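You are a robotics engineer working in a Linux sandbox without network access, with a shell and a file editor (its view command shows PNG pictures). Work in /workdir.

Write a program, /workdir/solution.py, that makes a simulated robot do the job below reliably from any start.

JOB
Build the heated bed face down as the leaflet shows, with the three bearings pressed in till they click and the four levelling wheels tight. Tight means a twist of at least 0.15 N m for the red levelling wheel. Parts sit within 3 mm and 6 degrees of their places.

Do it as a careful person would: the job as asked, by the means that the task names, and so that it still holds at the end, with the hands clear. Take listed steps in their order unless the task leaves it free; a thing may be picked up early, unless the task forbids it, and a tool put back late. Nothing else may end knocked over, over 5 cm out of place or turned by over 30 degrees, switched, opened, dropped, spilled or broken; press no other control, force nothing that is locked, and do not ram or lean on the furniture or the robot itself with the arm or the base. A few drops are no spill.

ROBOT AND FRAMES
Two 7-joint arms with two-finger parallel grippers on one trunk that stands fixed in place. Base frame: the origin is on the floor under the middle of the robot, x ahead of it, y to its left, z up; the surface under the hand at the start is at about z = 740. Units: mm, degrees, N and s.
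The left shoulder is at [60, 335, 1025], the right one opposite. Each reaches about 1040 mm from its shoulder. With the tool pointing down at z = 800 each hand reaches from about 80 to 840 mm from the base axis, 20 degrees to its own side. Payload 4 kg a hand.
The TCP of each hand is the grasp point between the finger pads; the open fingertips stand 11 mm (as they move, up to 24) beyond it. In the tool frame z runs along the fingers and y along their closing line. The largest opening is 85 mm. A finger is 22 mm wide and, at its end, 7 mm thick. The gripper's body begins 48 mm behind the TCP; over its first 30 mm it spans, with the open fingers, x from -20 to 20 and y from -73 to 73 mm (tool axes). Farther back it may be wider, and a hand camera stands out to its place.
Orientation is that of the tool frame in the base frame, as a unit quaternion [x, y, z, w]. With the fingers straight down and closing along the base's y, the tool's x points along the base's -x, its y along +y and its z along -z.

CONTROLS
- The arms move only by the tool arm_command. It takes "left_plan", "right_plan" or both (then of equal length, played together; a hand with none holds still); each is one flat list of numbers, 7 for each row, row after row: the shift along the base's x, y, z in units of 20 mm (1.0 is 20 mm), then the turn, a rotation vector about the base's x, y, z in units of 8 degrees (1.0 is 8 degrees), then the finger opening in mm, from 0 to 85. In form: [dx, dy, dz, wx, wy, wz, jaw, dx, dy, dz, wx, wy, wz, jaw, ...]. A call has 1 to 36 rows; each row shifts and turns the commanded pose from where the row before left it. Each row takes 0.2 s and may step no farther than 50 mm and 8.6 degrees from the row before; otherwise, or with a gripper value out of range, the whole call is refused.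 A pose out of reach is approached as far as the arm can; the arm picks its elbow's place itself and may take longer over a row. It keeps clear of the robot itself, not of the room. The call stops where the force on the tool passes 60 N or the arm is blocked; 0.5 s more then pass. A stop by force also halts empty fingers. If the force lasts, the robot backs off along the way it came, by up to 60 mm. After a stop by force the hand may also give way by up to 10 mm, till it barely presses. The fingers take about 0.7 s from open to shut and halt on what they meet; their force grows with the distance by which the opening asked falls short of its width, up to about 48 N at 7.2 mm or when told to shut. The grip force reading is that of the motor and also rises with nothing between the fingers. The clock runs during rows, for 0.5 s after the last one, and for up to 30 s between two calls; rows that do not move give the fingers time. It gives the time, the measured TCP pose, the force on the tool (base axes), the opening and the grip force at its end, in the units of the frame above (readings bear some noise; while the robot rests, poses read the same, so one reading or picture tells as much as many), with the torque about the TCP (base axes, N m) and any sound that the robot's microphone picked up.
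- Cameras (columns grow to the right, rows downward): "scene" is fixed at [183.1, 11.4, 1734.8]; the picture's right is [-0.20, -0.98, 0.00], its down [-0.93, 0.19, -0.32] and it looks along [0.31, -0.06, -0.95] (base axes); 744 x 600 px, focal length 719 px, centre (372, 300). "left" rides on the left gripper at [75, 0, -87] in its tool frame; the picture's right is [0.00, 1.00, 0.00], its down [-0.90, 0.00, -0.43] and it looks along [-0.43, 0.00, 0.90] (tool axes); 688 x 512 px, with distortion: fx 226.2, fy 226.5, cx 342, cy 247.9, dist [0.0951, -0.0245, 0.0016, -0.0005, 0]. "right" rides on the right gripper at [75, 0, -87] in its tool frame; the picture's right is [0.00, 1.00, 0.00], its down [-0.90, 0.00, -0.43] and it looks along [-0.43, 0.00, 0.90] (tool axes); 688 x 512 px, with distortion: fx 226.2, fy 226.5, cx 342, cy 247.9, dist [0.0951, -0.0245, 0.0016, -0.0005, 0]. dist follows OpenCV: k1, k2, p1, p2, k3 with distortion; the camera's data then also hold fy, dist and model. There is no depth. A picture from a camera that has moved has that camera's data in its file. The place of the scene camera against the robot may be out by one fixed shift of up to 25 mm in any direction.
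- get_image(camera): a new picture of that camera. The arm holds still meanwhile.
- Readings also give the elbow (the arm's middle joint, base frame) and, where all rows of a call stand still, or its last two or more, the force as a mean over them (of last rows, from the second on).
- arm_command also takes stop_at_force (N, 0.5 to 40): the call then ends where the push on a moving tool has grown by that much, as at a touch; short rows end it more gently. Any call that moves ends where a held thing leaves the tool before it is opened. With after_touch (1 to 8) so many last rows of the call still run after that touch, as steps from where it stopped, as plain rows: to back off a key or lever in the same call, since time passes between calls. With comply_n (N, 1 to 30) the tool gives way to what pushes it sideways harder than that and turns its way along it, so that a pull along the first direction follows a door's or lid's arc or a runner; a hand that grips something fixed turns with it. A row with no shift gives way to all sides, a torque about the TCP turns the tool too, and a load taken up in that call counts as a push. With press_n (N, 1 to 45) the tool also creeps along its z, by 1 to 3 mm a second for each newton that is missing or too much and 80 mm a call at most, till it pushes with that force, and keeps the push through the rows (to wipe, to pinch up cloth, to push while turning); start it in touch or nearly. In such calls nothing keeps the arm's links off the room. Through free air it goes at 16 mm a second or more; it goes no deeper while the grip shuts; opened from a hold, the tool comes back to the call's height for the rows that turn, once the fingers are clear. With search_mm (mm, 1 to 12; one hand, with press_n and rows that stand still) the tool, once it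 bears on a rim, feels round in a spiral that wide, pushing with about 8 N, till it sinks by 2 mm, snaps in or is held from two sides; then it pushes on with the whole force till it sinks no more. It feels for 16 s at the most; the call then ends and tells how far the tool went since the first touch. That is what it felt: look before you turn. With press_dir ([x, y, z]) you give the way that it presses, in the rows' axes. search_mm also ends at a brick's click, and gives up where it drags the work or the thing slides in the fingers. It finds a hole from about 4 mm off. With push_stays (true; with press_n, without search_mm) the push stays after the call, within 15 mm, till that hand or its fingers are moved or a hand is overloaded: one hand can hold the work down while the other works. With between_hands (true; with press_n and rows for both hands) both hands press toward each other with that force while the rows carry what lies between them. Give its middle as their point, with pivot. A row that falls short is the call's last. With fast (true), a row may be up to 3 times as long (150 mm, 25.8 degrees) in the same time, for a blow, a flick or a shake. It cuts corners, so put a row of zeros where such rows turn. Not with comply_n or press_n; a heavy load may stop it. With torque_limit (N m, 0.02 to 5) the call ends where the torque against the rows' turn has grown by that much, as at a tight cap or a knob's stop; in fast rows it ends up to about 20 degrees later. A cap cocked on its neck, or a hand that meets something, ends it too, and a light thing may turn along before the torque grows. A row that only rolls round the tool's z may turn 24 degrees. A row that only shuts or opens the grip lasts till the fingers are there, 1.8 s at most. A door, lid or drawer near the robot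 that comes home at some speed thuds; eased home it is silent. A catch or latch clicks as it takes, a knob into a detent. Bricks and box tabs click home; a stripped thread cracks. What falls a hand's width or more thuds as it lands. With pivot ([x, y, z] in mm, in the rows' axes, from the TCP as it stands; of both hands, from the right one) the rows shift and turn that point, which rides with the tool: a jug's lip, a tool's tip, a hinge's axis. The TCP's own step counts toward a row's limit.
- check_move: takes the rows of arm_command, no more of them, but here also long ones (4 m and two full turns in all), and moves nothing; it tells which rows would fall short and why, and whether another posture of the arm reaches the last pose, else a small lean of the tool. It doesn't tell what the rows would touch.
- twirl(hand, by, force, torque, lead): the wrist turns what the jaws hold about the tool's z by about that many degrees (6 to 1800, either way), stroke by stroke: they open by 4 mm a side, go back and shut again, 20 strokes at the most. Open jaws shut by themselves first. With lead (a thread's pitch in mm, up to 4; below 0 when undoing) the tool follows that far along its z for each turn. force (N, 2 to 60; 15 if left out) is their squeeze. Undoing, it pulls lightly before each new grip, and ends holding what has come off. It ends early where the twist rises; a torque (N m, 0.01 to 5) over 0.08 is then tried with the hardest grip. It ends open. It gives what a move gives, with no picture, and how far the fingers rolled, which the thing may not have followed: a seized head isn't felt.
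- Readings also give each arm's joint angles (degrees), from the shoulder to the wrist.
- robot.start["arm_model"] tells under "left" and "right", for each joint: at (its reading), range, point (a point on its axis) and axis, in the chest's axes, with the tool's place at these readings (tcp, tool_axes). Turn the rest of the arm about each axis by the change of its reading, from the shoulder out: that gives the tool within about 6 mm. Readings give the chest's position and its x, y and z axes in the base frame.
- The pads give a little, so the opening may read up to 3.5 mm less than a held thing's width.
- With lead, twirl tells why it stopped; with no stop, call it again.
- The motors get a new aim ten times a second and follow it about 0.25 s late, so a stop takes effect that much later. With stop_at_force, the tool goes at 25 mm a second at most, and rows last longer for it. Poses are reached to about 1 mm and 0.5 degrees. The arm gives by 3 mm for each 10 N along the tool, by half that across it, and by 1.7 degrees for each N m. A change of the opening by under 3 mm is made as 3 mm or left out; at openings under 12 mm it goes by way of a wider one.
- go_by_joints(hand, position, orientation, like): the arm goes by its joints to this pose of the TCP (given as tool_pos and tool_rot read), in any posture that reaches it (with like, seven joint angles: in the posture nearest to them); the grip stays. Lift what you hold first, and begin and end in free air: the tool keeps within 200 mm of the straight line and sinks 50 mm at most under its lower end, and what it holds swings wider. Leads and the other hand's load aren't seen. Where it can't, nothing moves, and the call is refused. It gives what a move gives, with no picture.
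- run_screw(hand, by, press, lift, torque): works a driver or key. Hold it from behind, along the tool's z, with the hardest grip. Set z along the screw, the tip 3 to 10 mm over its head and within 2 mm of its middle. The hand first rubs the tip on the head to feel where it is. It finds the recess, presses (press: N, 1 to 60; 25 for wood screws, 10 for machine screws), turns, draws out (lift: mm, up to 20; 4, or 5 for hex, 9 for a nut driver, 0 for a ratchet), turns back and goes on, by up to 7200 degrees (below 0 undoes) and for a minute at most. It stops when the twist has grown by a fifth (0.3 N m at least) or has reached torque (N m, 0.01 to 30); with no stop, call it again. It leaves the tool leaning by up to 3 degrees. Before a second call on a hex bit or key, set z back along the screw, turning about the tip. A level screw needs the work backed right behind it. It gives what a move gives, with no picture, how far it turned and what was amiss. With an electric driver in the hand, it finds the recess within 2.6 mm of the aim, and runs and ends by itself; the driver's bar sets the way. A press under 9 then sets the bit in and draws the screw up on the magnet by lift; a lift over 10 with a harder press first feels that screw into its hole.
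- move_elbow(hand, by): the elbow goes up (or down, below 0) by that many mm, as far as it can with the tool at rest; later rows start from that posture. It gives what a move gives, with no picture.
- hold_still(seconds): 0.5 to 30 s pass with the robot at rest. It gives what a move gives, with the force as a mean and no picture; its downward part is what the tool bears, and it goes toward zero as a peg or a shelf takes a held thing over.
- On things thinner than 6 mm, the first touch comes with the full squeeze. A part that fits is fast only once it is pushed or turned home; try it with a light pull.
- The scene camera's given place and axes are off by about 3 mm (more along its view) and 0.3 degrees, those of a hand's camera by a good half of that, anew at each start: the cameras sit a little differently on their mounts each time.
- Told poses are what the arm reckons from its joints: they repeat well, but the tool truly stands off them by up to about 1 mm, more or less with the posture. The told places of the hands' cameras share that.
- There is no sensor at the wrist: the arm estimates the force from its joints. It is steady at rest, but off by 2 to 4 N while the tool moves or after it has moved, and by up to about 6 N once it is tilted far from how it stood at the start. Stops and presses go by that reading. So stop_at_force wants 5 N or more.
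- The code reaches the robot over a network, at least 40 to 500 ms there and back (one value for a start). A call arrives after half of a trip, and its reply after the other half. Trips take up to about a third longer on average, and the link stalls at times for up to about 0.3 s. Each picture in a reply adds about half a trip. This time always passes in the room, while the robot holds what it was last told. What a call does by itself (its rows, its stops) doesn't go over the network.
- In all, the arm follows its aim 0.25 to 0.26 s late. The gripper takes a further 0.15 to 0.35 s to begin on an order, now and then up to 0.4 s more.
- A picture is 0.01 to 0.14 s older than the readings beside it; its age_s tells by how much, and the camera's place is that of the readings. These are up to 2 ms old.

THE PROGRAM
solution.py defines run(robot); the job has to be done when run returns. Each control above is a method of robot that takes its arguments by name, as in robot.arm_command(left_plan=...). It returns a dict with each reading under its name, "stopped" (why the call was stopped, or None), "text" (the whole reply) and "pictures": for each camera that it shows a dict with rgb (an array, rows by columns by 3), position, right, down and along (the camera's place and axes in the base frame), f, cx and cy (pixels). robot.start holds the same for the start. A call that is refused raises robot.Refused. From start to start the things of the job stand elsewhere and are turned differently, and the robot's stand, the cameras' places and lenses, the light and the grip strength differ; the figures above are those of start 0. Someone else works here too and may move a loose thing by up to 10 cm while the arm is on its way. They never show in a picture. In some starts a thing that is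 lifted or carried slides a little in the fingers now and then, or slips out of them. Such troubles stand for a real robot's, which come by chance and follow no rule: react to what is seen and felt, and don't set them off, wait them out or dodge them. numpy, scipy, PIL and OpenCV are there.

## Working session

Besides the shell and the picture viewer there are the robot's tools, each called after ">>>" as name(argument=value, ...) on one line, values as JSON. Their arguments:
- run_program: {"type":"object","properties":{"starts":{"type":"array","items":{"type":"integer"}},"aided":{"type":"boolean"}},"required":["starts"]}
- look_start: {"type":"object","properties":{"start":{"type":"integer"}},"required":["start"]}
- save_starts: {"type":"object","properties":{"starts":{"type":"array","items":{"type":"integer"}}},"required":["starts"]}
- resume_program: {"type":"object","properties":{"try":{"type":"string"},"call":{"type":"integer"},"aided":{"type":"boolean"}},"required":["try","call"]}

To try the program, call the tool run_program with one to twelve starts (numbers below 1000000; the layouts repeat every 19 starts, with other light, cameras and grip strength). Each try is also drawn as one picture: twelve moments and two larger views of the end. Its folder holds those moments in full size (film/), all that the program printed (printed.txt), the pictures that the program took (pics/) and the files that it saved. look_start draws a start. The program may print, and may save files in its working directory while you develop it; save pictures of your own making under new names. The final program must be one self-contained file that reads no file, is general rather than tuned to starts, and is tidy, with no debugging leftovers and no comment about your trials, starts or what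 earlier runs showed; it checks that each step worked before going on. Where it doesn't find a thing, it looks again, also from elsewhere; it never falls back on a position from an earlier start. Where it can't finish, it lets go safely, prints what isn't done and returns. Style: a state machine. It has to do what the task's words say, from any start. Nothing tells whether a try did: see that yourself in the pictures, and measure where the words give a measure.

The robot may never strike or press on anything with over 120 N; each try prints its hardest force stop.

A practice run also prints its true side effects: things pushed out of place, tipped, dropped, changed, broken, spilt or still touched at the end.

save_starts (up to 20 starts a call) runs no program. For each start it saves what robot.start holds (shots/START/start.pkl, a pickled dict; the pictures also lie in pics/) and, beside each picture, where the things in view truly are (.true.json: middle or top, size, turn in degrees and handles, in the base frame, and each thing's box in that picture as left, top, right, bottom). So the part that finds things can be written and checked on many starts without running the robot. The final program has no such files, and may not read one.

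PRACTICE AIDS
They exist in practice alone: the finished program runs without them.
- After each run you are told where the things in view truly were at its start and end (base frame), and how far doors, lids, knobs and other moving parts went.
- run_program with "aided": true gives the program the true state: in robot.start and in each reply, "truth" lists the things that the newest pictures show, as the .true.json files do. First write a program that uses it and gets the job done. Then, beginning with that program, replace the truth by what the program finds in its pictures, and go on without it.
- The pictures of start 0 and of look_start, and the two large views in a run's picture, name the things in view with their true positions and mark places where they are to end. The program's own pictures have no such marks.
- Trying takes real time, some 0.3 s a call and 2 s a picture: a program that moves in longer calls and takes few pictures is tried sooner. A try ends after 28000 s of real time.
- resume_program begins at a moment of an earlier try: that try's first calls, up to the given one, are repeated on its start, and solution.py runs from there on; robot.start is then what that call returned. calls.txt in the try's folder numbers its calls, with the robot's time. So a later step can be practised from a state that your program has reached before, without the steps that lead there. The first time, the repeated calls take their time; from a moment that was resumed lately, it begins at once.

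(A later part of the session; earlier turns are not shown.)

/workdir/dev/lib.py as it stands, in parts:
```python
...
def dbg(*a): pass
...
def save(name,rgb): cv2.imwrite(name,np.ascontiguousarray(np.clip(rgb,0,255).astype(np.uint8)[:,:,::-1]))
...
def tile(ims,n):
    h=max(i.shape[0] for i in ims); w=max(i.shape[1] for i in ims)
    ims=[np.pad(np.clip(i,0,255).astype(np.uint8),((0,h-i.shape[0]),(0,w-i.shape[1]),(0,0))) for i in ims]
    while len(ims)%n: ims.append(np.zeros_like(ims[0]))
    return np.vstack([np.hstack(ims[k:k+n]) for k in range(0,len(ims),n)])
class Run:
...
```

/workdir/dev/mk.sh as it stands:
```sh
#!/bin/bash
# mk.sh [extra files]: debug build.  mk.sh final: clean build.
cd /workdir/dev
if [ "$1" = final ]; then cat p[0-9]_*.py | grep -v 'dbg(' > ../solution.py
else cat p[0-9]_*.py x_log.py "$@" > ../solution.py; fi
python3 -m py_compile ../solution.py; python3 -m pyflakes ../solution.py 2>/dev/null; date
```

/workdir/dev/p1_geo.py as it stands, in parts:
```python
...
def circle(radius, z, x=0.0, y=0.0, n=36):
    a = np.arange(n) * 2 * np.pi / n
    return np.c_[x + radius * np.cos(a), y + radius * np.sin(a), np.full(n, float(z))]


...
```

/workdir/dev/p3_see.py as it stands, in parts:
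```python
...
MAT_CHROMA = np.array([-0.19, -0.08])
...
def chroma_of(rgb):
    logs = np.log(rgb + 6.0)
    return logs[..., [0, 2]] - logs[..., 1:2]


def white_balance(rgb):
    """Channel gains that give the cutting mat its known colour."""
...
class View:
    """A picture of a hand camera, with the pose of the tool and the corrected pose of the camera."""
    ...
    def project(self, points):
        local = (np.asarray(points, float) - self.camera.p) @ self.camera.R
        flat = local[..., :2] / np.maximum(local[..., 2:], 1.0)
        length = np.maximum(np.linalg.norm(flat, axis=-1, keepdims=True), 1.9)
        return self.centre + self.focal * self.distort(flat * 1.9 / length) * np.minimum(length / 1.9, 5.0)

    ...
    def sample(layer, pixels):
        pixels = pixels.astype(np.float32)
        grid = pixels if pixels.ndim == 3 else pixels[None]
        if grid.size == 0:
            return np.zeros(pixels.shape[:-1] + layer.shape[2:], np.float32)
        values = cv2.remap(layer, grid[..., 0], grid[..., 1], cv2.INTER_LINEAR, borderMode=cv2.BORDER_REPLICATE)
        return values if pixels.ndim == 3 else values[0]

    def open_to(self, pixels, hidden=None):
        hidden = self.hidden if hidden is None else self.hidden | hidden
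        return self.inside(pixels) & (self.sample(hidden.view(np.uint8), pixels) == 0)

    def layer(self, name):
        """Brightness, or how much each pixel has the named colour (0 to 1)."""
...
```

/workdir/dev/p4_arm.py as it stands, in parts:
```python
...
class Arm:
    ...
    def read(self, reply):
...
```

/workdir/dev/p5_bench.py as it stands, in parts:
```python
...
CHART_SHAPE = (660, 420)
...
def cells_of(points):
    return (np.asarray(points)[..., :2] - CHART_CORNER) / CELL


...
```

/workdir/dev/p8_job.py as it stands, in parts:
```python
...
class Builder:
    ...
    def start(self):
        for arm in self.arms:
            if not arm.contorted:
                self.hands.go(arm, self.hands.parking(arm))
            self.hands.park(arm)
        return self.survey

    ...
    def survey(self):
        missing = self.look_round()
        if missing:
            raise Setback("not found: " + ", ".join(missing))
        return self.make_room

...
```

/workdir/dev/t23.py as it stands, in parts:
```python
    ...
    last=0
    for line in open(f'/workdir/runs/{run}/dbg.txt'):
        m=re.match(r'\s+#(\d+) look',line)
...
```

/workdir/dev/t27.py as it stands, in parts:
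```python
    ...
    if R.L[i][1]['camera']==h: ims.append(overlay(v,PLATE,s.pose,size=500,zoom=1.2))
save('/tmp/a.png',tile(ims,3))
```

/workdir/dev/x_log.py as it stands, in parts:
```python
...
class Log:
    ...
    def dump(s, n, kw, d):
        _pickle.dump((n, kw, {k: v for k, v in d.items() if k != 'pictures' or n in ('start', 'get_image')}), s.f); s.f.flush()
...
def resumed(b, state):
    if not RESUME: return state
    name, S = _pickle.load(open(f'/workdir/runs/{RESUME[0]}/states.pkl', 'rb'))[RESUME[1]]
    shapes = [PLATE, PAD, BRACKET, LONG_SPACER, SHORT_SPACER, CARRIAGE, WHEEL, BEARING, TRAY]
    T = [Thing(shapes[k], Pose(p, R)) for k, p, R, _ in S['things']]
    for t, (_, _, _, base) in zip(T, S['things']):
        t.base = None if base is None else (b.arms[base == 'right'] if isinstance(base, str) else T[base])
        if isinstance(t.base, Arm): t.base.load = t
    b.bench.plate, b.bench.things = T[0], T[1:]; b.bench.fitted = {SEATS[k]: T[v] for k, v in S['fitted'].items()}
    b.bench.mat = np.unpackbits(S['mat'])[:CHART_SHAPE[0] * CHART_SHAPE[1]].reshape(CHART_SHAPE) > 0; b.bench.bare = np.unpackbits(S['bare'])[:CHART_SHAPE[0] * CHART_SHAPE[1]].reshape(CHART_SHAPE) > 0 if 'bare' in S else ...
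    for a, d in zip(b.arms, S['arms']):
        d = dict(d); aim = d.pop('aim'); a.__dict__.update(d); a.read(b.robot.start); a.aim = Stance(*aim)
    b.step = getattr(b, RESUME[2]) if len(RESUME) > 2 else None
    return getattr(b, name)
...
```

```bash
cd /workdir/dev; cat > t28.py <<'E'
from lib import *
import re
ims=[]
runs=sorted(glob.glob('/workdir/runs/031_*'))+sorted(glob.glob('/workdir/runs/027_*'))
for r in runs:
    S=pickle.load(open(r+'/states.pkl','rb'))
    k=[k for k in sorted(S) if S[k][0]=='make_room'][0]
    s=S[k][1]
    n=CHART_SHAPE[0]*CHART_SHAPE[1]
    mat=np.unpackbits(s['mat'])[:n].reshape(CHART_SHAPE)>0; bare=np.unpackbits(s['bare'])[:n].reshape(CHART_SHAPE)>0
    im=np.zeros((*CHART_SHAPE,3),np.uint8); im[bare]=(200,170,120); im[mat]=(60,160,100); im[mat&bare]=(200,60,200)
    for l in open(r+'/dbg.txt'):
        m=re.match(r'PUT DOWN .*?\[\s*([-\d.]+)\s+([-\d.]+)',l)
        if m: cv2.circle(im,tuple(np.round(cells_of([float(m[1]),float(m[2])])).astype(int).tolist()),4,(255,0,0),-1)
    for x in (300,400,500): im[:,int((x-180)/2)]=255
    cv2.putText(im,r[-3:],(5,130),0,1,(255,255,255),2)
    ims.append(im[100:560,:])
save('/tmp/a.png',cv2.resize(tile(ims,5),None,fx=0.75,fy=0.75,interpolation=cv2.INTER_AREA))
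E
python3 t28.py
```

```text
Traceback (most recent call last):
  File "/workdir/dev/t28.py", line 7, in <module>
    k=[k for k in sorted(S) if S[k][0]=='make_room'][0]
      ~~~~~~~~~~~~~~~~~~~~~~~~~~~~~~~~~~~~~~~~~~~~~~^^^
IndexError: list index out of range
```

View /tmp/a.png

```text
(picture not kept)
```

```bash
cd /workdir/dev; sed -i "s/if S\[k\]\[0\]=='make_room'\]\[0\]/if S[k][0] not in ('start','survey')][0]/" t28.py; python3 t28.py
```

```text
(no output)
```

View /tmp/a.png

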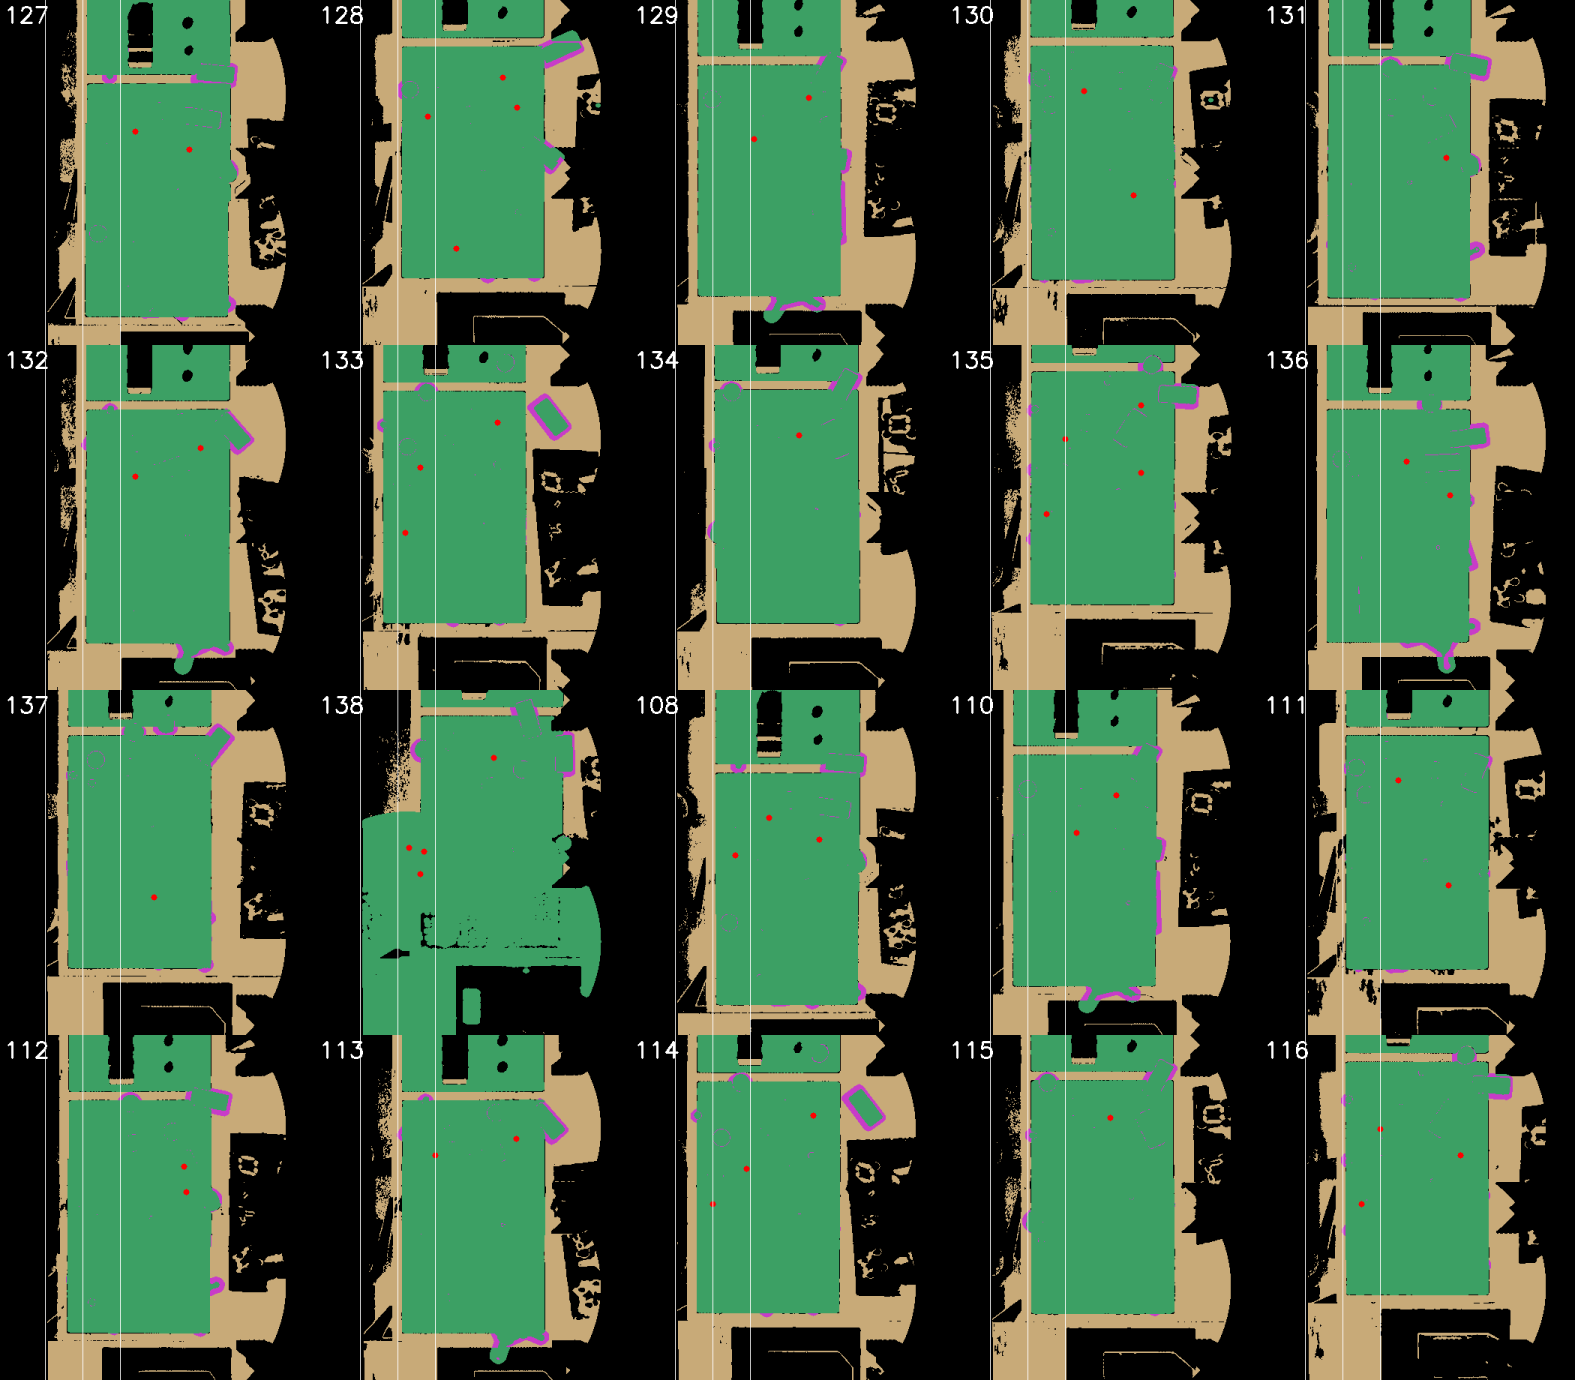

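```bash
cd /workdir/dev; sed -n 1,150p p3_see.py; grep -n "gains" p*.py; cat > t29.py <<'E'
from lib import *
for r in sorted(glob.glob('/workdir/runs/031_*')):
    st=pickle.load(open(r+'/state.pkl','rb')); print(r[-3:],st['gains'])
R=Run('/workdir/runs/031_start138')
ims=[R.L[0][2]['pictures'][h]['rgb'] for h in ('left','right')]+[R.L[i][2]['pictures'][R.L[i][1]['camera']]['rgb'] for i in (6,8,11,13)]
save('/tmp/a.png',tile(ims,2))
E
python3 t29.py
```

```text
# ---------------------------------------------------------------- pictures

MAT_CHROMA = np.array([-0.19, -0.08])
# Hue, its tolerance, and the least and greatest saturation, in the plane of log(red/green), log(blue/green).
COLOURS = {"red": (-4, 20, 0.42, 9), "orange": (-42, 19, 0.58, 9), "cork": (-54, 22, 0.24, 0.85),
           "blue": (122, 28, 0.33, 9), "green": (-146, 22, 0.38, 9), "grey": (118, 48, 0.035, 0.36),
           "mat": (-157, 38, 0.08, 0.45), "wood": (-55, 45, 0.035, 0.26)}


def chroma_of(rgb):
    logs = np.log(rgb + 6.0)
    return logs[..., [0, 2]] - logs[..., 1:2]


def white_balance(rgb):
    """Channel gains that give the cutting mat its known colour."""
    patch = cv2.blur(rgb[20:rgb.shape[0] // 2].astype(np.float32), (5, 5)).reshape(-1, 3)
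    chroma = chroma_of(patch[(patch[:, 1] > 60) & (patch[:, 1] < 245)])
    mat = chroma[(np.abs(chroma - [-0.3, -0.11]) < [0.2, 0.22]).all(1)]
    if len(mat) < 2000:
        return np.ones(3)
    red, blue = np.exp(MAT_CHROMA - np.median(mat, 0))
    return np.array([red, 1.0, blue])


def ramp(values, start, end):
    return np.clip((values - start) / (end - start), 0, 1)


def filled(point_sets, shape):
    """Mask of the convex hulls of sets of points (column, row)."""
    mask = np.zeros(shape, np.uint8)
    for points in point_sets:
        cv2.fillConvexPoly(mask, np.round(cv2.convexHull(points.astype(np.float32)) * 8).astype(np.int32), 1, shift=3)
    return mask > 0


def grown(mask, by):
    return cv2.dilate(mask.view(np.uint8), cv2.getStructuringElement(cv2.MORPH_ELLIPSE, (2 * by + 1, 2 * by + 1))) > 0


def shrunk(mask, by):
    return ~grown(~mask, by)


def centroid(mask):
    return np.array([columns.mean(), rows.mean()]) if len(rows) else np.zeros(2)


class View:
    """A picture of a hand camera, with the pose of the tool and the corrected pose of the camera."""

    def __init__(self, picture, opening, mount, gains):
        self.opening = opening
        self.focal = np.array([picture["f"], picture.get("fy", picture["f"])], float)
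        self.centre = np.array([picture["cx"], picture["cy"]], float)
        self.dist = np.array(picture.get("dist", np.zeros(5)), float)
        self.rgb = cv2.GaussianBlur(picture["rgb"].astype(np.float32) * np.float32(gains), (0, 0), 0.6)
        self.size = self.rgb.shape[1::-1]
        axes = np.array([picture["right"], picture["down"], picture["along"]], float)
        R = Rotation.from_matrix(axes.T @ CAMERA_AXES).as_matrix()
        self.tool = Pose(np.asarray(picture["position"], float) - R @ CAMERA_AT, R)
        self.set_mount(mount)
        self.hidden = self.cover([self.tool(s) for s in gripper_solids(opening)], 1)
        self.layers = {}

    def set_mount(self, mount):
        self.camera = self.tool * Pose(CAMERA_AT + mount[:3], turn(mount[3:]) @ CAMERA_AXES.T)

    def project(self, points):
        local = (np.asarray(points, float) - self.camera.p) @ self.camera.R
        flat = local[..., :2] / np.maximum(local[..., 2:], 1.0)
        length = np.maximum(np.linalg.norm(flat, axis=-1, keepdims=True), 1.9)
        return self.centre + self.focal * self.distort(flat * 1.9 / length) * np.minimum(length / 1.9, 5.0)

    def distort(self, flat):
        k1, k2, p1, p2, k3 = self.dist
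        x, y = flat[..., 0], flat[..., 1]
        r2 = x * x + y * y
        scale = 1 + r2 * (k1 + r2 * (k2 + r2 * k3))
        return np.stack([x * scale + 2 * p1 * x * y + p2 * (r2 + 2 * x * x),
                         y * scale + p1 * (r2 + 2 * y * y) + 2 * p2 * x * y], -1)

    def ground(self, pixels, z):
        """The points at height z that the pixels show."""
        target = (np.asarray(pixels, float) - self.centre) / self.focal
        flat = target
        for _ in range(12):
            flat = flat + 0.8 * (target - self.distort(flat))
        rays = np.concatenate([flat, np.ones_like(flat[..., :1])], -1) @ self.camera.R.T
        return self.camera.p + rays * (z - self.camera.p[2]) / np.minimum(rays[..., 2:], -1e-3)

    def inside(self, pixels, margin=3):
        return np.all((pixels >= margin) & (pixels <= np.array(self.size) - 1 - margin), axis=-1)

    def cover(self, solids, grow=0):
        """Mask of the pixels that the convex solids fill."""
        return grown(filled([self.project(solid) for solid in solids], self.size[::-1]), grow)

    @staticmethod
    def sample(layer, pixels):
        pixels = pixels.astype(np.float32)
        grid = pixels if pixels.ndim == 3 else pixels[None]
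        if grid.size == 0:
            return np.zeros(pixels.shape[:-1] + layer.shape[2:], np.float32)
        values = cv2.remap(layer, grid[..., 0], grid[..., 1], cv2.INTER_LINEAR, borderMode=cv2.BORDER_REPLICATE)
        return values if pixels.ndim == 3 else values[0]

    def open_to(self, pixels, hidden=None):
        hidden = self.hidden if hidden is None else self.hidden | hidden
        return self.inside(pixels) & (self.sample(hidden.view(np.uint8), pixels) == 0)

    def layer(self, name):
        """Brightness, or how much each pixel has the named colour (0 to 1)."""
        if name not in self.layers:
            if name == "light":
                self.layers[name] = self.rgb.mean(2)
            elif name == "chroma":
                a, b = np.moveaxis(chroma_of(cv2.GaussianBlur(self.rgb, (0, 0), 0.6)), -1, 0)
                self.layers[name] = np.degrees(np.arctan2(b, a)), np.hypot(a, b)
            elif name == "pale":
                self.layers[name] = (1 - self.layer("mat")) * ramp(self.layer("chroma")[1], 0.24, 0.14)
            else:
                hue, saturation = self.layer("chroma")
                wanted, tolerance, least, most = COLOURS[name]
                self.layers[name] = (ramp(np.abs(wrap(hue - wanted)), 1.25 * tolerance, 0.75 * tolerance)
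                                     * ramp(saturation, 0.75 * least, 1.25 * least)
                                     * ramp(saturation, 1.15 * most, 0.85 * most)).astype(np.float32)
        return self.layers[name]

    def single_out(self, colour, dark, bright):
        """Where the ground is colourless too, keeps of a colour only the patches of another tone."""
        def filtered(layer, operation, width):
            size = int(width * self.focal[0] / (self.camera.p[2] - BENCH)) | 1
            return cv2.morphologyEx(layer, operation, cv2.getStructuringElement(cv2.MORPH_ELLIPSE, (size, size)))

        light = cv2.GaussianBlur(self.layer("light"), (0, 0), 1.0) + 5
        on_bright = ramp(light / filtered(light, cv2.MORPH_CLOSE, 30), 0.86, 0.76)
        on_dark = ramp(light / np.median(np.append(light[dark & ~bright & (self.layer("pale") > 0.5)], 60)), 1.15, 1.4)
        layer = np.float32(self.layer(colour) * np.select([bright, dark], [on_bright, on_dark], 1.0))
        self.layers[colour] = filtered(filtered(layer, cv2.MORPH_OPEN, 3), cv2.MORPH_CLOSE, 7)


def carried(pose, edges):
    return np.c_[pose(edges[:, :3]), edges[:, 3:] @ pose.R.T]


p3_see.py:18:    """Channel gains that give the cutting mat its known colour."""
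p3_see.py:56:    def __init__(self, picture, opening, mount, gains):
p3_see.py:61:        self.rgb = cv2.GaussianBlur(picture["rgb"].astype(np.float32) * np.float32(gains), (0, 0), 0.6)
p4_arm.py:47:        self.gains = None
p4_arm.py:136:        if self.gains is None:
p4_arm.py:137:            self.gains = white_balance(picture["rgb"])
p4_arm.py:138:        view = View(picture, self.width, self.mount, self.gains)
p6_plan.py:9:    """A way to take a part: the tool's yaw against the part's, a lean about the fingers' closing line, a slide
127 {'left': array([1.  , 1.  , 1.01]), 'right': array([1.03, 1.  , 1.  ])}
128 {'left': array([1.  , 1.  , 1.01]), 'right': array([1.01, 1.  , 1.01])}
129 {'left': array([1.04, 1.  , 0.98]), 'right': array([1.05, 1.  , 0.99])}
130 {'left': array([0.98, 1.  , 1.08]), 'right': array([1.01, 1.  , 1.05])}
131 {'left': array([0.95, 1.  , 1.07]), 'right': array([0.95, 1.  , 1.09])}
132 {'left': array([1.05, 1.  , 0.97]), 'right': array([1.01, 1.  , 1.02])}
133 {'left': array([1.03, 1.  , 1.02]), 'right': array([1.  , 1.  , 1.04])}
134 {'left': array([1.07, 1.  , 0.95]), 'right': array([1.05, 1.  , 0.97])}
135 {'left': array([1.03, 1.  , 1.02]), 'right': array([1.05, 1.  , 1.  ])}
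136 {'left': array([1.05, 1.  , 0.95]), 'right': array([1.05, 1.  , 0.95])}
137 {'left': array([0.95, 1.  , 1.08]), 'right': array([0.98, 1.  , 1.05])}
138 {'left': array([0.94, 1.  , 0.88]), 'right': array([1.05, 1.  , 0.98])}
```

View /tmp/a.png

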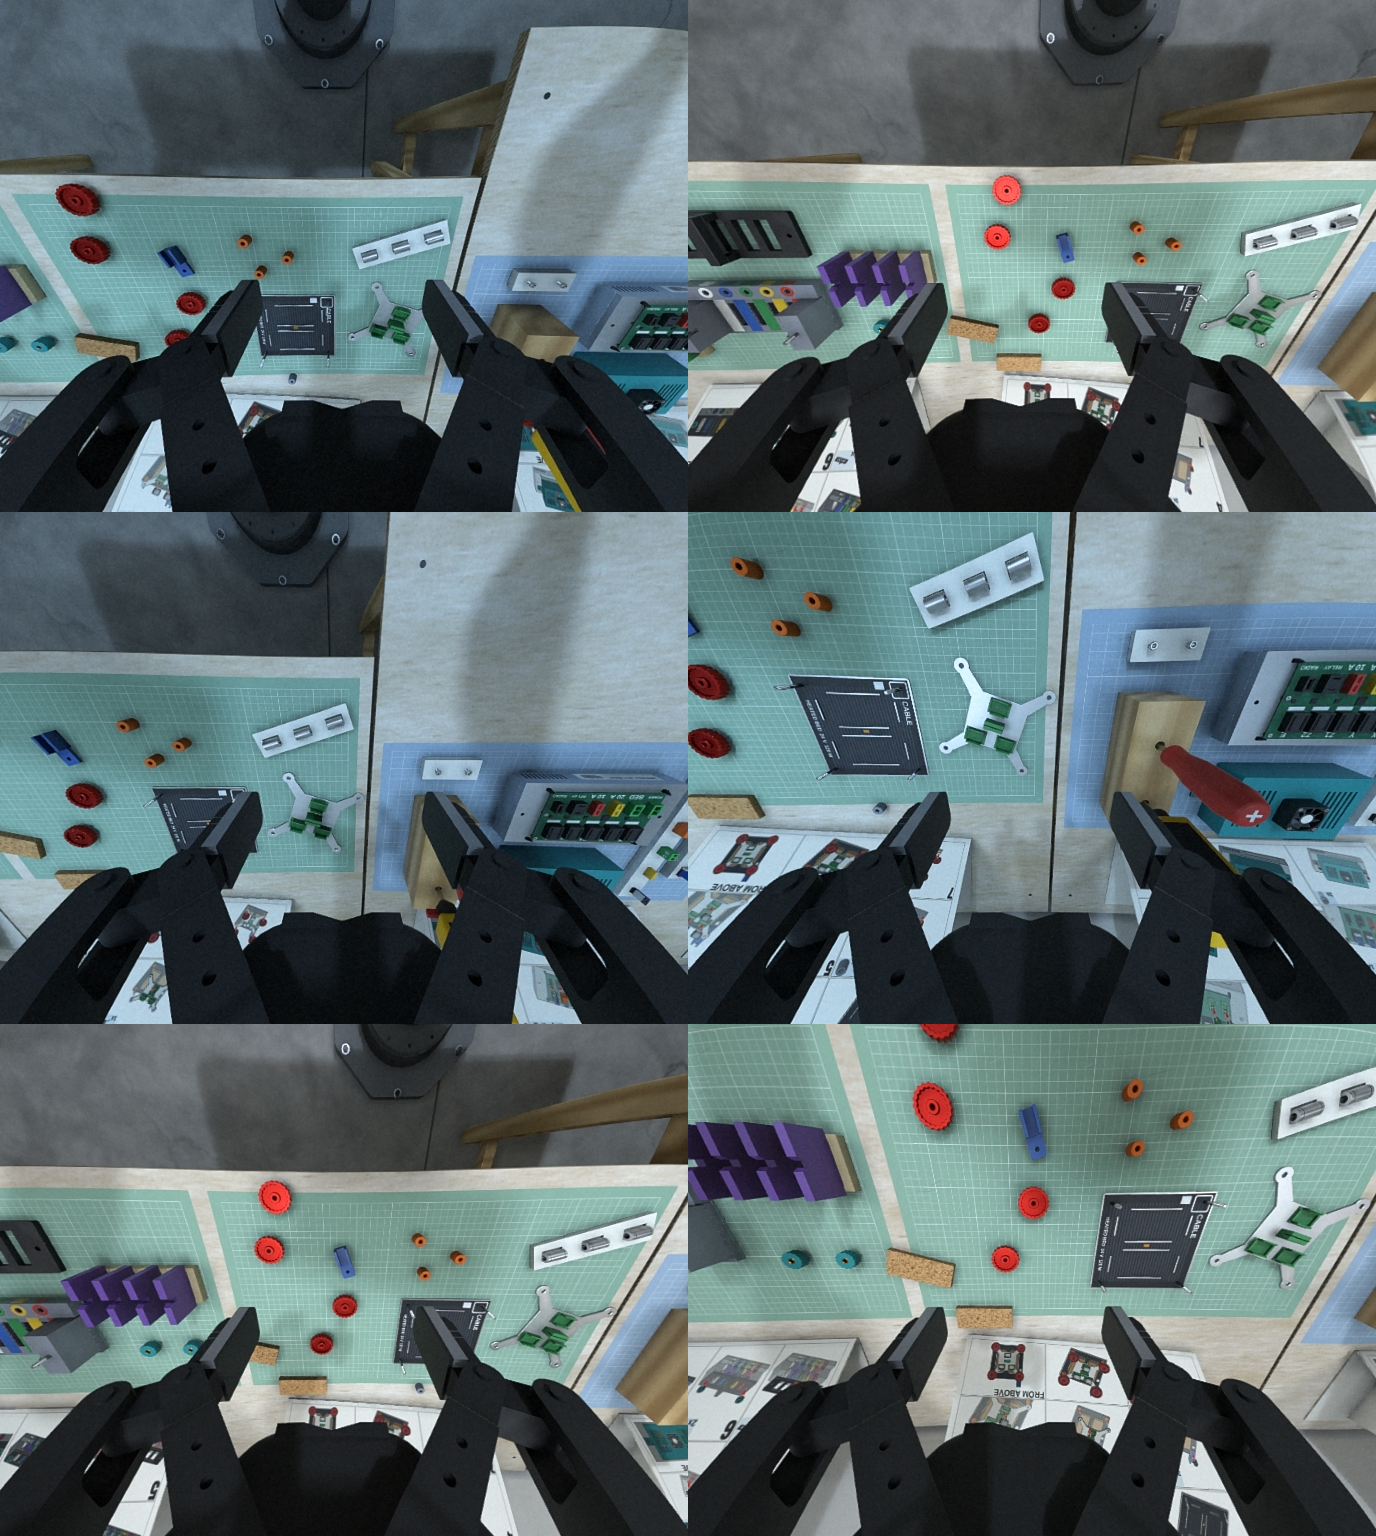

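>>> save_starts(starts=[900,901,902,903,904,905,906,907,908,909,910,911,912,913,914,915,916,917,918,919])

```text
shots/900: start.pkl, pics/000_scene.true.json, pics/000_right.true.json, pics/000_left.true.json
shots/901: start.pkl, pics/000_scene.true.json, pics/000_right.true.json, pics/000_left.true.json
shots/902: start.pkl, pics/000_scene.true.json, pics/000_right.true.json, pics/000_left.true.json
shots/903: start.pkl, pics/000_scene.true.json, pics/000_right.true.json, pics/000_left.true.json
shots/904: start.pkl, pics/000_scene.true.json, pics/000_right.true.json, pics/000_left.true.json
shots/905: start.pkl, pics/000_scene.true.json, pics/000_right.true.json, pics/000_left.true.json
shots/906: start.pkl, pics/000_scene.true.json, pics/000_right.true.json, pics/000_left.true.json
shots/907: start.pkl, pics/000_scene.true.json, pics/000_right.true.json, pics/000_left.true.json
shots/908: start.pkl, pics/000_scene.true.json, pics/000_right.true.json, pics/000_left.true.json
shots/909: start.pkl, pics/000_scene.true.json, pics/000_right.true.json, pics/000_left.true.json
shots/910: start.pkl, pics/000_scene.true.json, pics/000_right.true.json, pics/000_left.true.json
shots/911: start.pkl, pics/000_scene.true.json, pics/000_right.true.json, pics/000_left.true.json
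shots/912: start.pkl, pics/000_scene.true.json, pics/000_right.true.json, pics/000_left.true.json
shots/913: start.pkl, pics/000_scene.true.json, pics/000_right.true.json, pics/000_left.true.json
shots/914: start.pkl, pics/000_scene.true.json, pics/000_right.true.json, pics/000_left.true.json
shots/915: start.pkl, pics/000_scene.true.json, pics/000_right.true.json, pics/000_left.true.json
shots/916: start.pkl, pics/000_scene.true.json, pics/000_right.true.json, pics/000_left.true.json
shots/917: start.pkl, pics/000_scene.true.json, pics/000_right.true.json, pics/000_left.true.json
shots/918: start.pkl, pics/000_scene.true.json, pics/000_right.true.json, pics/000_left.true.json
shots/919: start.pkl, pics/000_scene.true.json, pics/000_right.true.json, pics/000_left.true.json
```

```bash
cd /workdir/dev; ls ../shots | tr '\n' ' '; cat > t30.py <<'E'
from lib import *
# first picture of each hand in each run, and the cast by geometry
D={}
for r in sorted(glob.glob('/workdir/runs/*_start*'),reverse=True):
    s=int(r.split('start')[1])
    if (s,'left') in D or not os.path.exists(r+'/log.pkl'): continue
    with open(r+'/log.pkl','rb') as f:
        L=[]
        try:
            for _ in range(16): L.append(pickle.load(f))
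        except EOFError: pass
    if not L or L[0][2].get('time',1)>0: continue
    for h in ('left','right'):
        P=[d['pictures'][h] for n,k,d in L if n=='get_image' and k['camera']==h]
        if len(P)>=2: D[s,h]=P[:2]
print(len(D)); pickle.dump(D,open('/tmp/firsts.pkl','wb'))
E
python3 t30.py
```

```text
0 1 10 11 12 13 14 15 16 17 18 19 2 20 21 22 23 24 25 26 27 28 29 3 30 31 32 33 34 35 36 37 38 4 5 6 7 8 9 900 901 902 903 904 905 906 907 908 909 910 911 912 913 914 915 916 917 918 919 140
```

```bash
cd /workdir/dev; cat > t31.py <<'E'
from lib import *
D=pickle.load(open('/tmp/firsts.pkl','rb'))
def geo(p):
    v=View(p,85,np.zeros(6),np.ones(3))
    g=np.array(list(itertools.product(np.arange(480,660,2.),np.arange(-140,140,2.),[740.])))
    px=v.project(g); ok=v.open_to(px); c=v.sample(cv2.blur(v.rgb,(5,5)),px[ok]); c=c[(c[:,1]>60)&(c[:,1]<245)]
    return np.median(chroma_of(c),0)
def wb2(rgb):
    patch = cv2.blur(rgb[20:rgb.shape[0] * 3 // 5].astype(np.float32), (5, 5)).reshape(-1, 3)
    chroma = chroma_of(patch[(patch[:, 1] > 60) & (patch[:, 1] < 245)])
    hues = np.arange(-0.8, 0.5, 0.02)
    counts = np.histogram2d(*chroma.T, bins=(hues, hues))[0]
    share = cv2.blur(counts, (5, 5), borderType=cv2.BORDER_CONSTANT) * 25 / len(chroma)
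    large = hues[np.argwhere(share > 0.06)] + 0.01
    mat = large[np.argmin(large.sum(1))]
    for _ in range(3):
        mat = np.median(chroma[np.linalg.norm(chroma - mat, axis=1) < 0.08], 0)
    return mat, (np.linalg.norm(chroma - mat, axis=1) < 0.06).mean()
rows=[]
for k,P in D.items():
    g=geo(P[0]); old=MAT_CHROMA-np.log(white_balance(P[0]['rgb'])[[0,2]]); new,sh=wb2(P[0]['rgb'])
    rows.append((k,g,old,new,sh))
for s in list(range(39))+list(range(900,920)):
    st=pickle.load(open(f'/workdir/shots/{s}/start.pkl','rb'))
    for h in ('left','right'):
        p=st['pictures'][h]; g=geo(p); old=MAT_CHROMA-np.log(white_balance(p['rgb'])[[0,2]]); new,sh=wb2(p['rgb'])
        rows.append((('s',s,h),g,old,new,sh))
G=np.array([r[1] for r in rows]); print(G.min(0),G.max(0),G.std(0), min(r[4] for r in rows))
for k,g,o,n,sh in rows:
    if np.abs(g-o).max()>0.025 or np.abs(g-n).max()>0.025 or np.abs(g-[-0.21,-0.09]).max()>0.1: print(k,g,'old',o-g,'new',n-g,round(sh,2))
E
python3 t31.py
```

```text
[-0.36 -0.22] [-0.06  0.01] [0.04 0.04] 0.1929820195358676
(138, 'left') [-0.36  0.01] old [0.23 0.03] new [-0.  0.] 0.23
(123, 'left') [-0.1  -0.17] old [-0.01 -0.  ] new [-0. -0.] 0.37
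(112, 'left') [-0.11 -0.11] old [-0.06 -0.01] new [-0.05 -0.01] 0.41
(6, 'left') [-0.17 -0.07] old [-0.03 -0.01] new [-0.03 -0.01] 0.4
(6, 'right') [-0.14 -0.07] old [-0.06 -0.02] new [-0.06 -0.02] 0.59
(8, 'right') [-0.12 -0.22] old [-0.01  0.  ] new [-0.01  0.  ] 0.57
(17, 'right') [-0.17 -0.09] old [-0.03 -0.  ] new [-0.03 -0.01] 0.64
(36, 'left') [-0.25 -0.03] old [-0.03 -0.  ] new [-0.03 -0.  ] 0.41
(36, 'right') [-0.12 -0.05] old [-0.1  -0.01] new [-0.11 -0.01] 0.65
(30, 'left') [-0.19 -0.09] old [-0.03 -0.  ] new [-0.03 -0.  ] 0.4
('s', 6, 'left') [-0.13 -0.06] old [-0.06 -0.03] new [-0.06 -0.03] 0.35
('s', 6, 'right') [-0.15 -0.07] old [-0.05 -0.01] new [-0.05 -0.01] 0.39
('s', 8, 'right') [-0.12 -0.22] old [-0.01  0.  ] new [-0.01  0.  ] 0.42
('s', 30, 'left') [-0.17 -0.09] old [-0.04 -0.  ] new [-0.04 -0.  ] 0.32
('s', 36, 'left') [-0.23 -0.03] old [-0.05 -0.  ] new [-0.05 -0.01] 0.4
('s', 36, 'right') [-0.11 -0.05] old [-0.11 -0.01] new [-0.12 -0.01] 0.74
('s', 901, 'right') [-0.08 -0.21] old [-0.02 -0.01] new [-0.01 -0.  ] 0.59
('s', 904, 'left') [-0.15 -0.09] old [-0.04 -0.  ] new [-0.04 -0.01] 0.44
('s', 904, 'right') [-0.06 -0.12] old [-0.14 -0.01] new [-0.14 -0.01] 0.62
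('s', 905, 'left') [-0.17 -0.19] old [ 0. -0.] new [-0. -0.] 0.5
('s', 905, 'right') [-0.18 -0.19] old [-0. -0.] new [-0. -0.] 0.68
('s', 908, 'left') [-0.33 -0.03] old [-0.  0.] new [-0. -0.] 0.5
('s', 910, 'left') [-0.08 -0.11] old [-0.1  -0.01] new [-0.1  -0.01] 0.43
('s', 910, 'right') [-0.16 -0.1 ] old [-0.06 -0.01] new [-0.06 -0.01] 0.74
('s', 919, 'left') [-0.18 -0.09] old [-0.03 -0.  ] new [-0.03 -0.01] 0.36
```

```bash
cd /workdir/dev; cat > /tmp/e.py <<'E'
import sys; sys.path.insert(0,'/workdir/dev')
s=open('/workdir/dev/p3_see.py').read()
a=s.index('def white_balance'); b=s.index('def ramp')
s=s[:a]+'''def white_balance(rgb):
    """Channel gains that give the cutting mat its known colour. Under any cast, the mat is the greenest large patch."""
    patch = cv2.blur(rgb[20:rgb.shape[0] * 3 // 5].astype(np.float32), (5, 5)).reshape(-1, 3)
    chroma = chroma_of(patch[(patch[:, 1] > 0.6 * np.median(patch[:, 1])) & (patch[:, 1] < 245)])
    bins = np.arange(-0.8, 0.5, 0.02)
    counts = cv2.boxFilter(np.histogram2d(*chroma.T, bins=(bins, bins))[0], -1, (5, 5), normalize=False)
    large = bins[np.argwhere(counts >= min(0.06 * len(chroma), counts.max()))]
    mat = large[np.argmin(large.sum(1))]
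    for _ in range(3):
        mat = np.median(chroma[np.linalg.norm(chroma - mat, axis=1) < 0.08], 0)
    red, blue = np.exp(MAT_CHROMA - mat)
    return np.array([red, 1.0, blue])


'''+s[b:]
open('/workdir/dev/p3_see.py','w').write(s)
E
cp p3_see.py old/p3_before_wb.py; python3 /tmp/e.py; cat > t32.py <<'E'
from lib import *
exec(open('old/p3_before_wb.py').read().split('def ramp')[0].replace('white_balance','wb_old'))
D=pickle.load(open('/tmp/firsts.pkl','rb'))
P={k:v[0] for k,v in D.items()}
for s in list(range(39))+list(range(900,920)):
    st=pickle.load(open(f'/workdir/shots/{s}/start.pkl','rb'))
    for h in ('left','right'): P['s',s,h]=st['pictures'][h]
B=[]; worst=0
for k,p in P.items():
    n=white_balance(p['rgb']); o=wb_old(p['rgb'])
    if np.abs(n-o).max()>0.015: print(k,o,n)
    v=View(p,85,np.zeros(6),n); B.append((np.median(v.rgb[...,1][v.layer('mat')>0.8]),k))
    # simulated casts
    for cast in ([0.8,1,1.2],[1.2,1,0.8],[0.88,1,0.88],[1.12,1,1.12],[0.5,0.5,0.5]):
        im=np.clip(p['rgb']*np.array(cast),0,255)
        g=white_balance(im)*np.array(cast)/cast[1]
        e=np.abs(np.log(g/n)).max(); worst=max(worst,e)
        if e>0.04: print('cast',k,cast,g,n)
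B.sort(key=lambda b:b[0]); print(B[:4],B[-4:],worst)
E
python3 t32.py | tail -30
```

```text
(138, 'left') [0.94 1.   0.88] [1.19 1.   0.91]
(24, 'left') [1.02 1.   1.01] [1.02 1.   1.  ]
[(np.float32(115.85688), (129, 'right')), (np.float32(129.54147), (121, 'left')), (np.float32(129.83408), (38, 'right')), (np.float32(133.67618), (137, 'right'))] [(np.float32(213.80772), (134, 'right')), (np.float32(213.88766), ('s', 36, 'right')), (np.float32(217.35718), (40, 'left')), (np.float32(221.34857), ('s', 919, 'left'))] 0.0347077929847504
```

```bash
cd /workdir/dev; grep -n "SETBACK" ../runs/031_start129/dbg.txt; n=$(grep -n "SETBACK the fingers did not" ../runs/031_start129/dbg.txt | head -1 | cut -d: -f1); sed -n "$((n-28)),$((n+14))p" ../runs/031_start129/dbg.txt | cut -c1-250; cat p4_arm.py
```

```text
399:SETBACK the fingers did not close on the wheel
    twist 0.05 40.8
    twist 0.41 40.4
  pulled 0.41 0.27 False
  #550 t=882.7 arm_command {'torque_limit': 0.3} l [530.7, 147.6, 794.8] F [-2.5, -1.1, 0.4] T [0.27, -0.36, -0.28] w 40.8 | stopped in row 2 (left hand): the torque grew by the amount asked; the commanded pose is now the measured one
  stroke 21 [-2.5 -1.1  0.4] -0.28
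    twist 0.35 42.0
    twist 0.2 41.6
    twist -0.06 41.2
    twist 0.22 40.4
    twist 0.31 40.8
    twist 0.34 40.8
    twist 0.35 40.8
    twist 0.57 40.8
  pulled 0.57 0.74 False
    twist 0.5 42.0
  pulled 0.5 0.33 False
== tighten_wheels call 570 t=902.1
  holding cost -1.0
  #573 look left
TURN [ 62. -62.  27.] left [ 1.13  5.37 -0.  ] 0.9204545454545454
  #579 t=916.5 arm_command {'torque_limit': 0.3} l [655.7, 132.8, 793.3] F [-3.1, -1.3, 0.0] T [0.36, -0.16, -0.08] w 42.0 | 
  stroke 319 [-3.1 -1.3  0. ] -0.08
  #584 t=932.1 arm_command {'torque_limit': 0.3} l [656.0, 133.1, 793.5] F [-1.5, 0.8, -0.8] T [0.34, -0.29, -0.11] w 40.4 | 
  stroke 319 [-1.5  0.8 -0.8] -0.11
  #592 t=948.5 arm_command {'torque_limit': 0.3} l [656.4, 133.5, 793.2] F [-0.4, 2.6, 1.3] T [0.17, -0.37, 0.05] w 41.6 | 
  stroke 319 [-0.4  2.6  1.3] 0.05
  #600 t=964.2 arm_command {'torque_limit': 0.3} l [662.1, 144.9, 795.1] F [0.1, 5.7, 2.1] T [0.22, -0.23, 0.06] w 34.4 | stopped in row 10 (left hand): the torque grew by the amount asked; the commanded pose is now the measured one
  stroke 210 [0.1 5.7 2.1] 0.06
SETBACK the fingers did not close on the wheel
== recover call 607 t=975.3
== look_again call 611 t=987.3
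  #615 look left
  #617 look left
  #620 look right
  #622 look right
  plate [591.    78.4  740.68] moved [7.93 3.05 0.68] yaw 80.43 -0.72 sup 0.41 46 [0.6  0.54 0.95 0.6 ]
  plate [643.06  91.3  740.25] moved [59.99 15.95  0.25] yaw 78.20 -2.95 sup 1.00 94 [0.66 0.42 0.95 0.38]
  plate [643.07  91.29 740.23] moved [60.01 15.94  0.23] yaw 78.20 -2.94 sup 1.00 94 [0.66 0.42 0.95 0.38]
  plate [643.06  91.3  740.25] moved [59.99 15.95  0.25] yaw 78.20 -2.95 sup 1.00 94 [0.66 0.42 0.95 0.38]
  plate [643.02  91.32 740.31] moved [59.96 15.97  0.31] yaw 78.20 -2.95 sup 1.00 94 [0.66 0.42 0.95 0.38]
  plate [583.06  78.49 740.62] moved [-0.    3.14  0.62] yaw 83.54 2.40 sup 0.29 39 [0.33 0.46 0.91 0.4 ]
  plate [642.53  92.1  739.92] moved [59.47 16.75 -0.08] yaw 78.22 -2.92 sup 1.00 132 [0.16 0.36 0.92 0.22]
  plate [642.54  92.06 739.81] moved [59.48 16.71 -0.19] yaw 78.22 -2.93 sup 1.00 132 [0.16 0.36 0.92 0.22]


# ---------------------------------------------------------------- arms

WRIST_BACK = 309.5
ARM_SPAN = 722.0
ROLL_RANGE = (0.0, 335.0)
CRUISE = BENCH + 82.0
USUAL_POSTURE = [-30.0, 10.0, -25.0, 96.0, 5.0, 77.0, 160.0]


class Stance:
    """A tool pose as a place, an unwrapped yaw and a lean (a turn about a level axis)."""

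    def __init__(self, p, yaw, lean=(0.0, 0.0, 0.0)):
        self.p, self.yaw, self.lean = np.array(p, float), float(yaw), np.array(lean, float)

    @property
    def pose(self):
        return Pose(self.p, turn(self.lean) @ spin(self.yaw) @ TOOL_DOWN)

    def shifted(self, shift):
        return Stance(self.p + shift, self.yaw, self.lean)

    def at(self, z):
        return Stance(at_height(self.p, z), self.yaw, self.lean)

    def toward(self, other, part):
        return Stance(self.p + (other.p - self.p) * part, self.yaw + (other.yaw - self.yaw) * part,
                      self.lean + (other.lean - self.lean) * part)

    @staticmethod
    def of(pose, near_yaw):
        lean = lean_of(-pose.R[:, 2])
        yaw = bearing_of((turn(-lean) @ pose.R @ TOOL_DOWN)[:, 0])
        return Stance(pose.p, near_yaw + wrap(yaw - near_yaw), lean)


class Arm:
    """One arm: keeps the commanded pose, plays paths and takes pictures."""

    def __init__(self, robot, name):
        self.robot, self.name = robot, name
        self.side = 1 if name == "left" else -1
        self.shoulder = np.array(robot.start["chest position"], float) + [60.0, 335.0 * self.side, 0.0]
        self.mount = np.zeros(6)
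        self.gains = None
        self.load, self.as_gripped, self.parked = None, None, False
        self.bias, self.looks = np.zeros(3), 0
        self.jaw, self.clicks = 85.0, 0
        self.read(robot.start)
        self.aim = self.measured

    def read(self, reply):
        self.reply = reply
        self.width = float(reply[self.name + "_grip_width"])
        self.force = np.array(reply[self.name + "_force"], float)  # dbg(
        self.twist = float(reply[self.name + "_ft_torque"][2])
        self.clicks += any("heard" in line and ("snap" in line or "click" in line) for line in reply["text"].splitlines())
        self.reading = np.array(reply[self.name + "_tool_pos"], float)
        pose = Pose(self.reading + self.bias, Rotation.from_quat(reply[self.name + "_tool_rot"]).as_matrix())
        forearm = bearing_of(pose([0, 0, -WRIST_BACK]) - reply[self.name + "_elbow"])
        joints = reply[self.name + "_joint angles"]
        self.measured = Stance.of(pose, forearm + self.side * (180 - joints[6]))
        self.contorted = joints[1] < 0 or abs(joints[4]) > 115

    @property
    def pose(self):
        return self.measured.pose

    def spare_reach(self, p, lean=(0.0, 0.0, 0.0)):
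        """How much farther the arm could stretch with the tool over that place, high enough to travel."""
        return ARM_SPAN - np.linalg.norm(at_height(p, max(p[2], CRUISE)) + turn(lean) @ UP * WRIST_BACK - self.shoulder)

    def yaw_range(self, p):
        """The least and the greatest yaw that the wrist can take at that place."""
        out = bearing_of(np.asarray(p) - self.shoulder)
        return sorted(out + self.side * roll for roll in ROLL_RANGE)

    def stance_for(self, pose):
        """The tool pose as a stance whose yaw is as near to the wrist's range as whole turns can bring it."""
        return Stance.of(pose, np.mean(self.yaw_range(pose.p)))

    def can_take(self, stance):
        low, high = self.yaw_range(stance.p)
        return self.spare_reach(stance.p, stance.lean) > 5 and low + 5 <= stance.yaw <= high - 5

    def send(self, rows, goal, **options):
        reply = self.robot.arm_command(**{self.name + "_plan": [float(x) for row in rows for x in row]}, **options)
        self.read(reply)
        miss = self.measured.p - goal.p
        if reply["stopped"] or "press_n" in options or np.linalg.norm(miss) > 4.0:
            self.aim = self.measured
        else:
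            self.aim = goal if options else goal.toward(self.measured, 0.2)
        return reply

    def move(self, *goals, jaw=None, step=45.0, rest=0, **options):
        """Goes through the stances in straight lines; tells whether the path was played to its end."""
        if jaw is not None:
            self.jaw = float(np.clip(jaw, 0, 85))
        path = [self.aim]
        for goal in goals:
            start = path[-1]
            swing = np.hypot(goal.yaw - start.yaw, np.linalg.norm(goal.lean - start.lean))
            n = int(max(1, np.ceil(np.linalg.norm(goal.p - start.p) / step), np.ceil(swing / 8.0)))
            path += [start.toward(goal, (k + 1) / n) for k in range(n)]
        path += [path[-1]] * rest
        rows = [np.r_[(b.p - a.p) / 20, turn_vector(b.pose.R @ a.pose.R.T) / 8, self.jaw] for a, b in zip(path, path[1:])]
        for first in range(0, len(rows), 36):
            last = min(first + 36, len(rows))
            if self.send(rows[first:last], path[last], **options)["stopped"]:
                return False
        return np.linalg.norm(self.measured.p - path[-1].p) < 8.0

    def roll(self, by, lead=0.0, **options):
        """Turns the upright tool, following a thread of that lead; tells whether it went all the way."""
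        n, climb = int(abs(by) // 23.5) + 1, lead * by / 360
        rows = [[0, 0, climb / n / 20, 0, 0, by / n / 8, self.jaw]] * n
        return not self.send(rows, Stance(self.aim.p + climb * UP, self.aim.yaw + by), **options)["stopped"]

    def unwind(self, goal):
        """Goes to the goal in the usual posture. With shoulder or wrist bent the other way, the joints run out of range."""
        orientation = Rotation.from_matrix(goal.pose.R).as_quat()
        self.read(self.robot.go_by_joints(hand=self.name, position=goal.p.tolist(), orientation=orientation.tolist(),
                                          like=USUAL_POSTURE))
        self.aim = self.measured

    def grip(self, jaw):
        self.jaw = float(np.clip(jaw, 0, 85))
        self.send([[0] * 6 + [self.jaw]], self.aim)
        return self.width

    def look(self):
        picture = self.robot.get_image(camera=self.name)["pictures"][self.name]
        if self.gains is None:
            self.gains = white_balance(picture["rgb"])
        view = View(picture, self.width, self.mount, self.gains)
        self.looks += 1
        change = (view.tool.p - self.reading - self.bias) / min(self.looks, 12)
        self.bias = self.bias + change
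        self.aim, self.measured = self.aim.shifted(change), self.measured.shifted(change)
        return view
```

```bash
cd /workdir/dev; bash mk.sh final && python3 lint.py; cp ../solution.py old/final_c.py; bash mk.sh
```

```text
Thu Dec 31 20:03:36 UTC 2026
attrs never read set()
undefined set()
lines 2125 longest 132 0
['import functools', 'import itertools', 'import cv2', 'import numpy as np', 'from scipy import fft, ndimage', 'from scipy.optimize import least_squares', 'from scipy.spatial.transform import Rotation']
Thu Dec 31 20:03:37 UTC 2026
```

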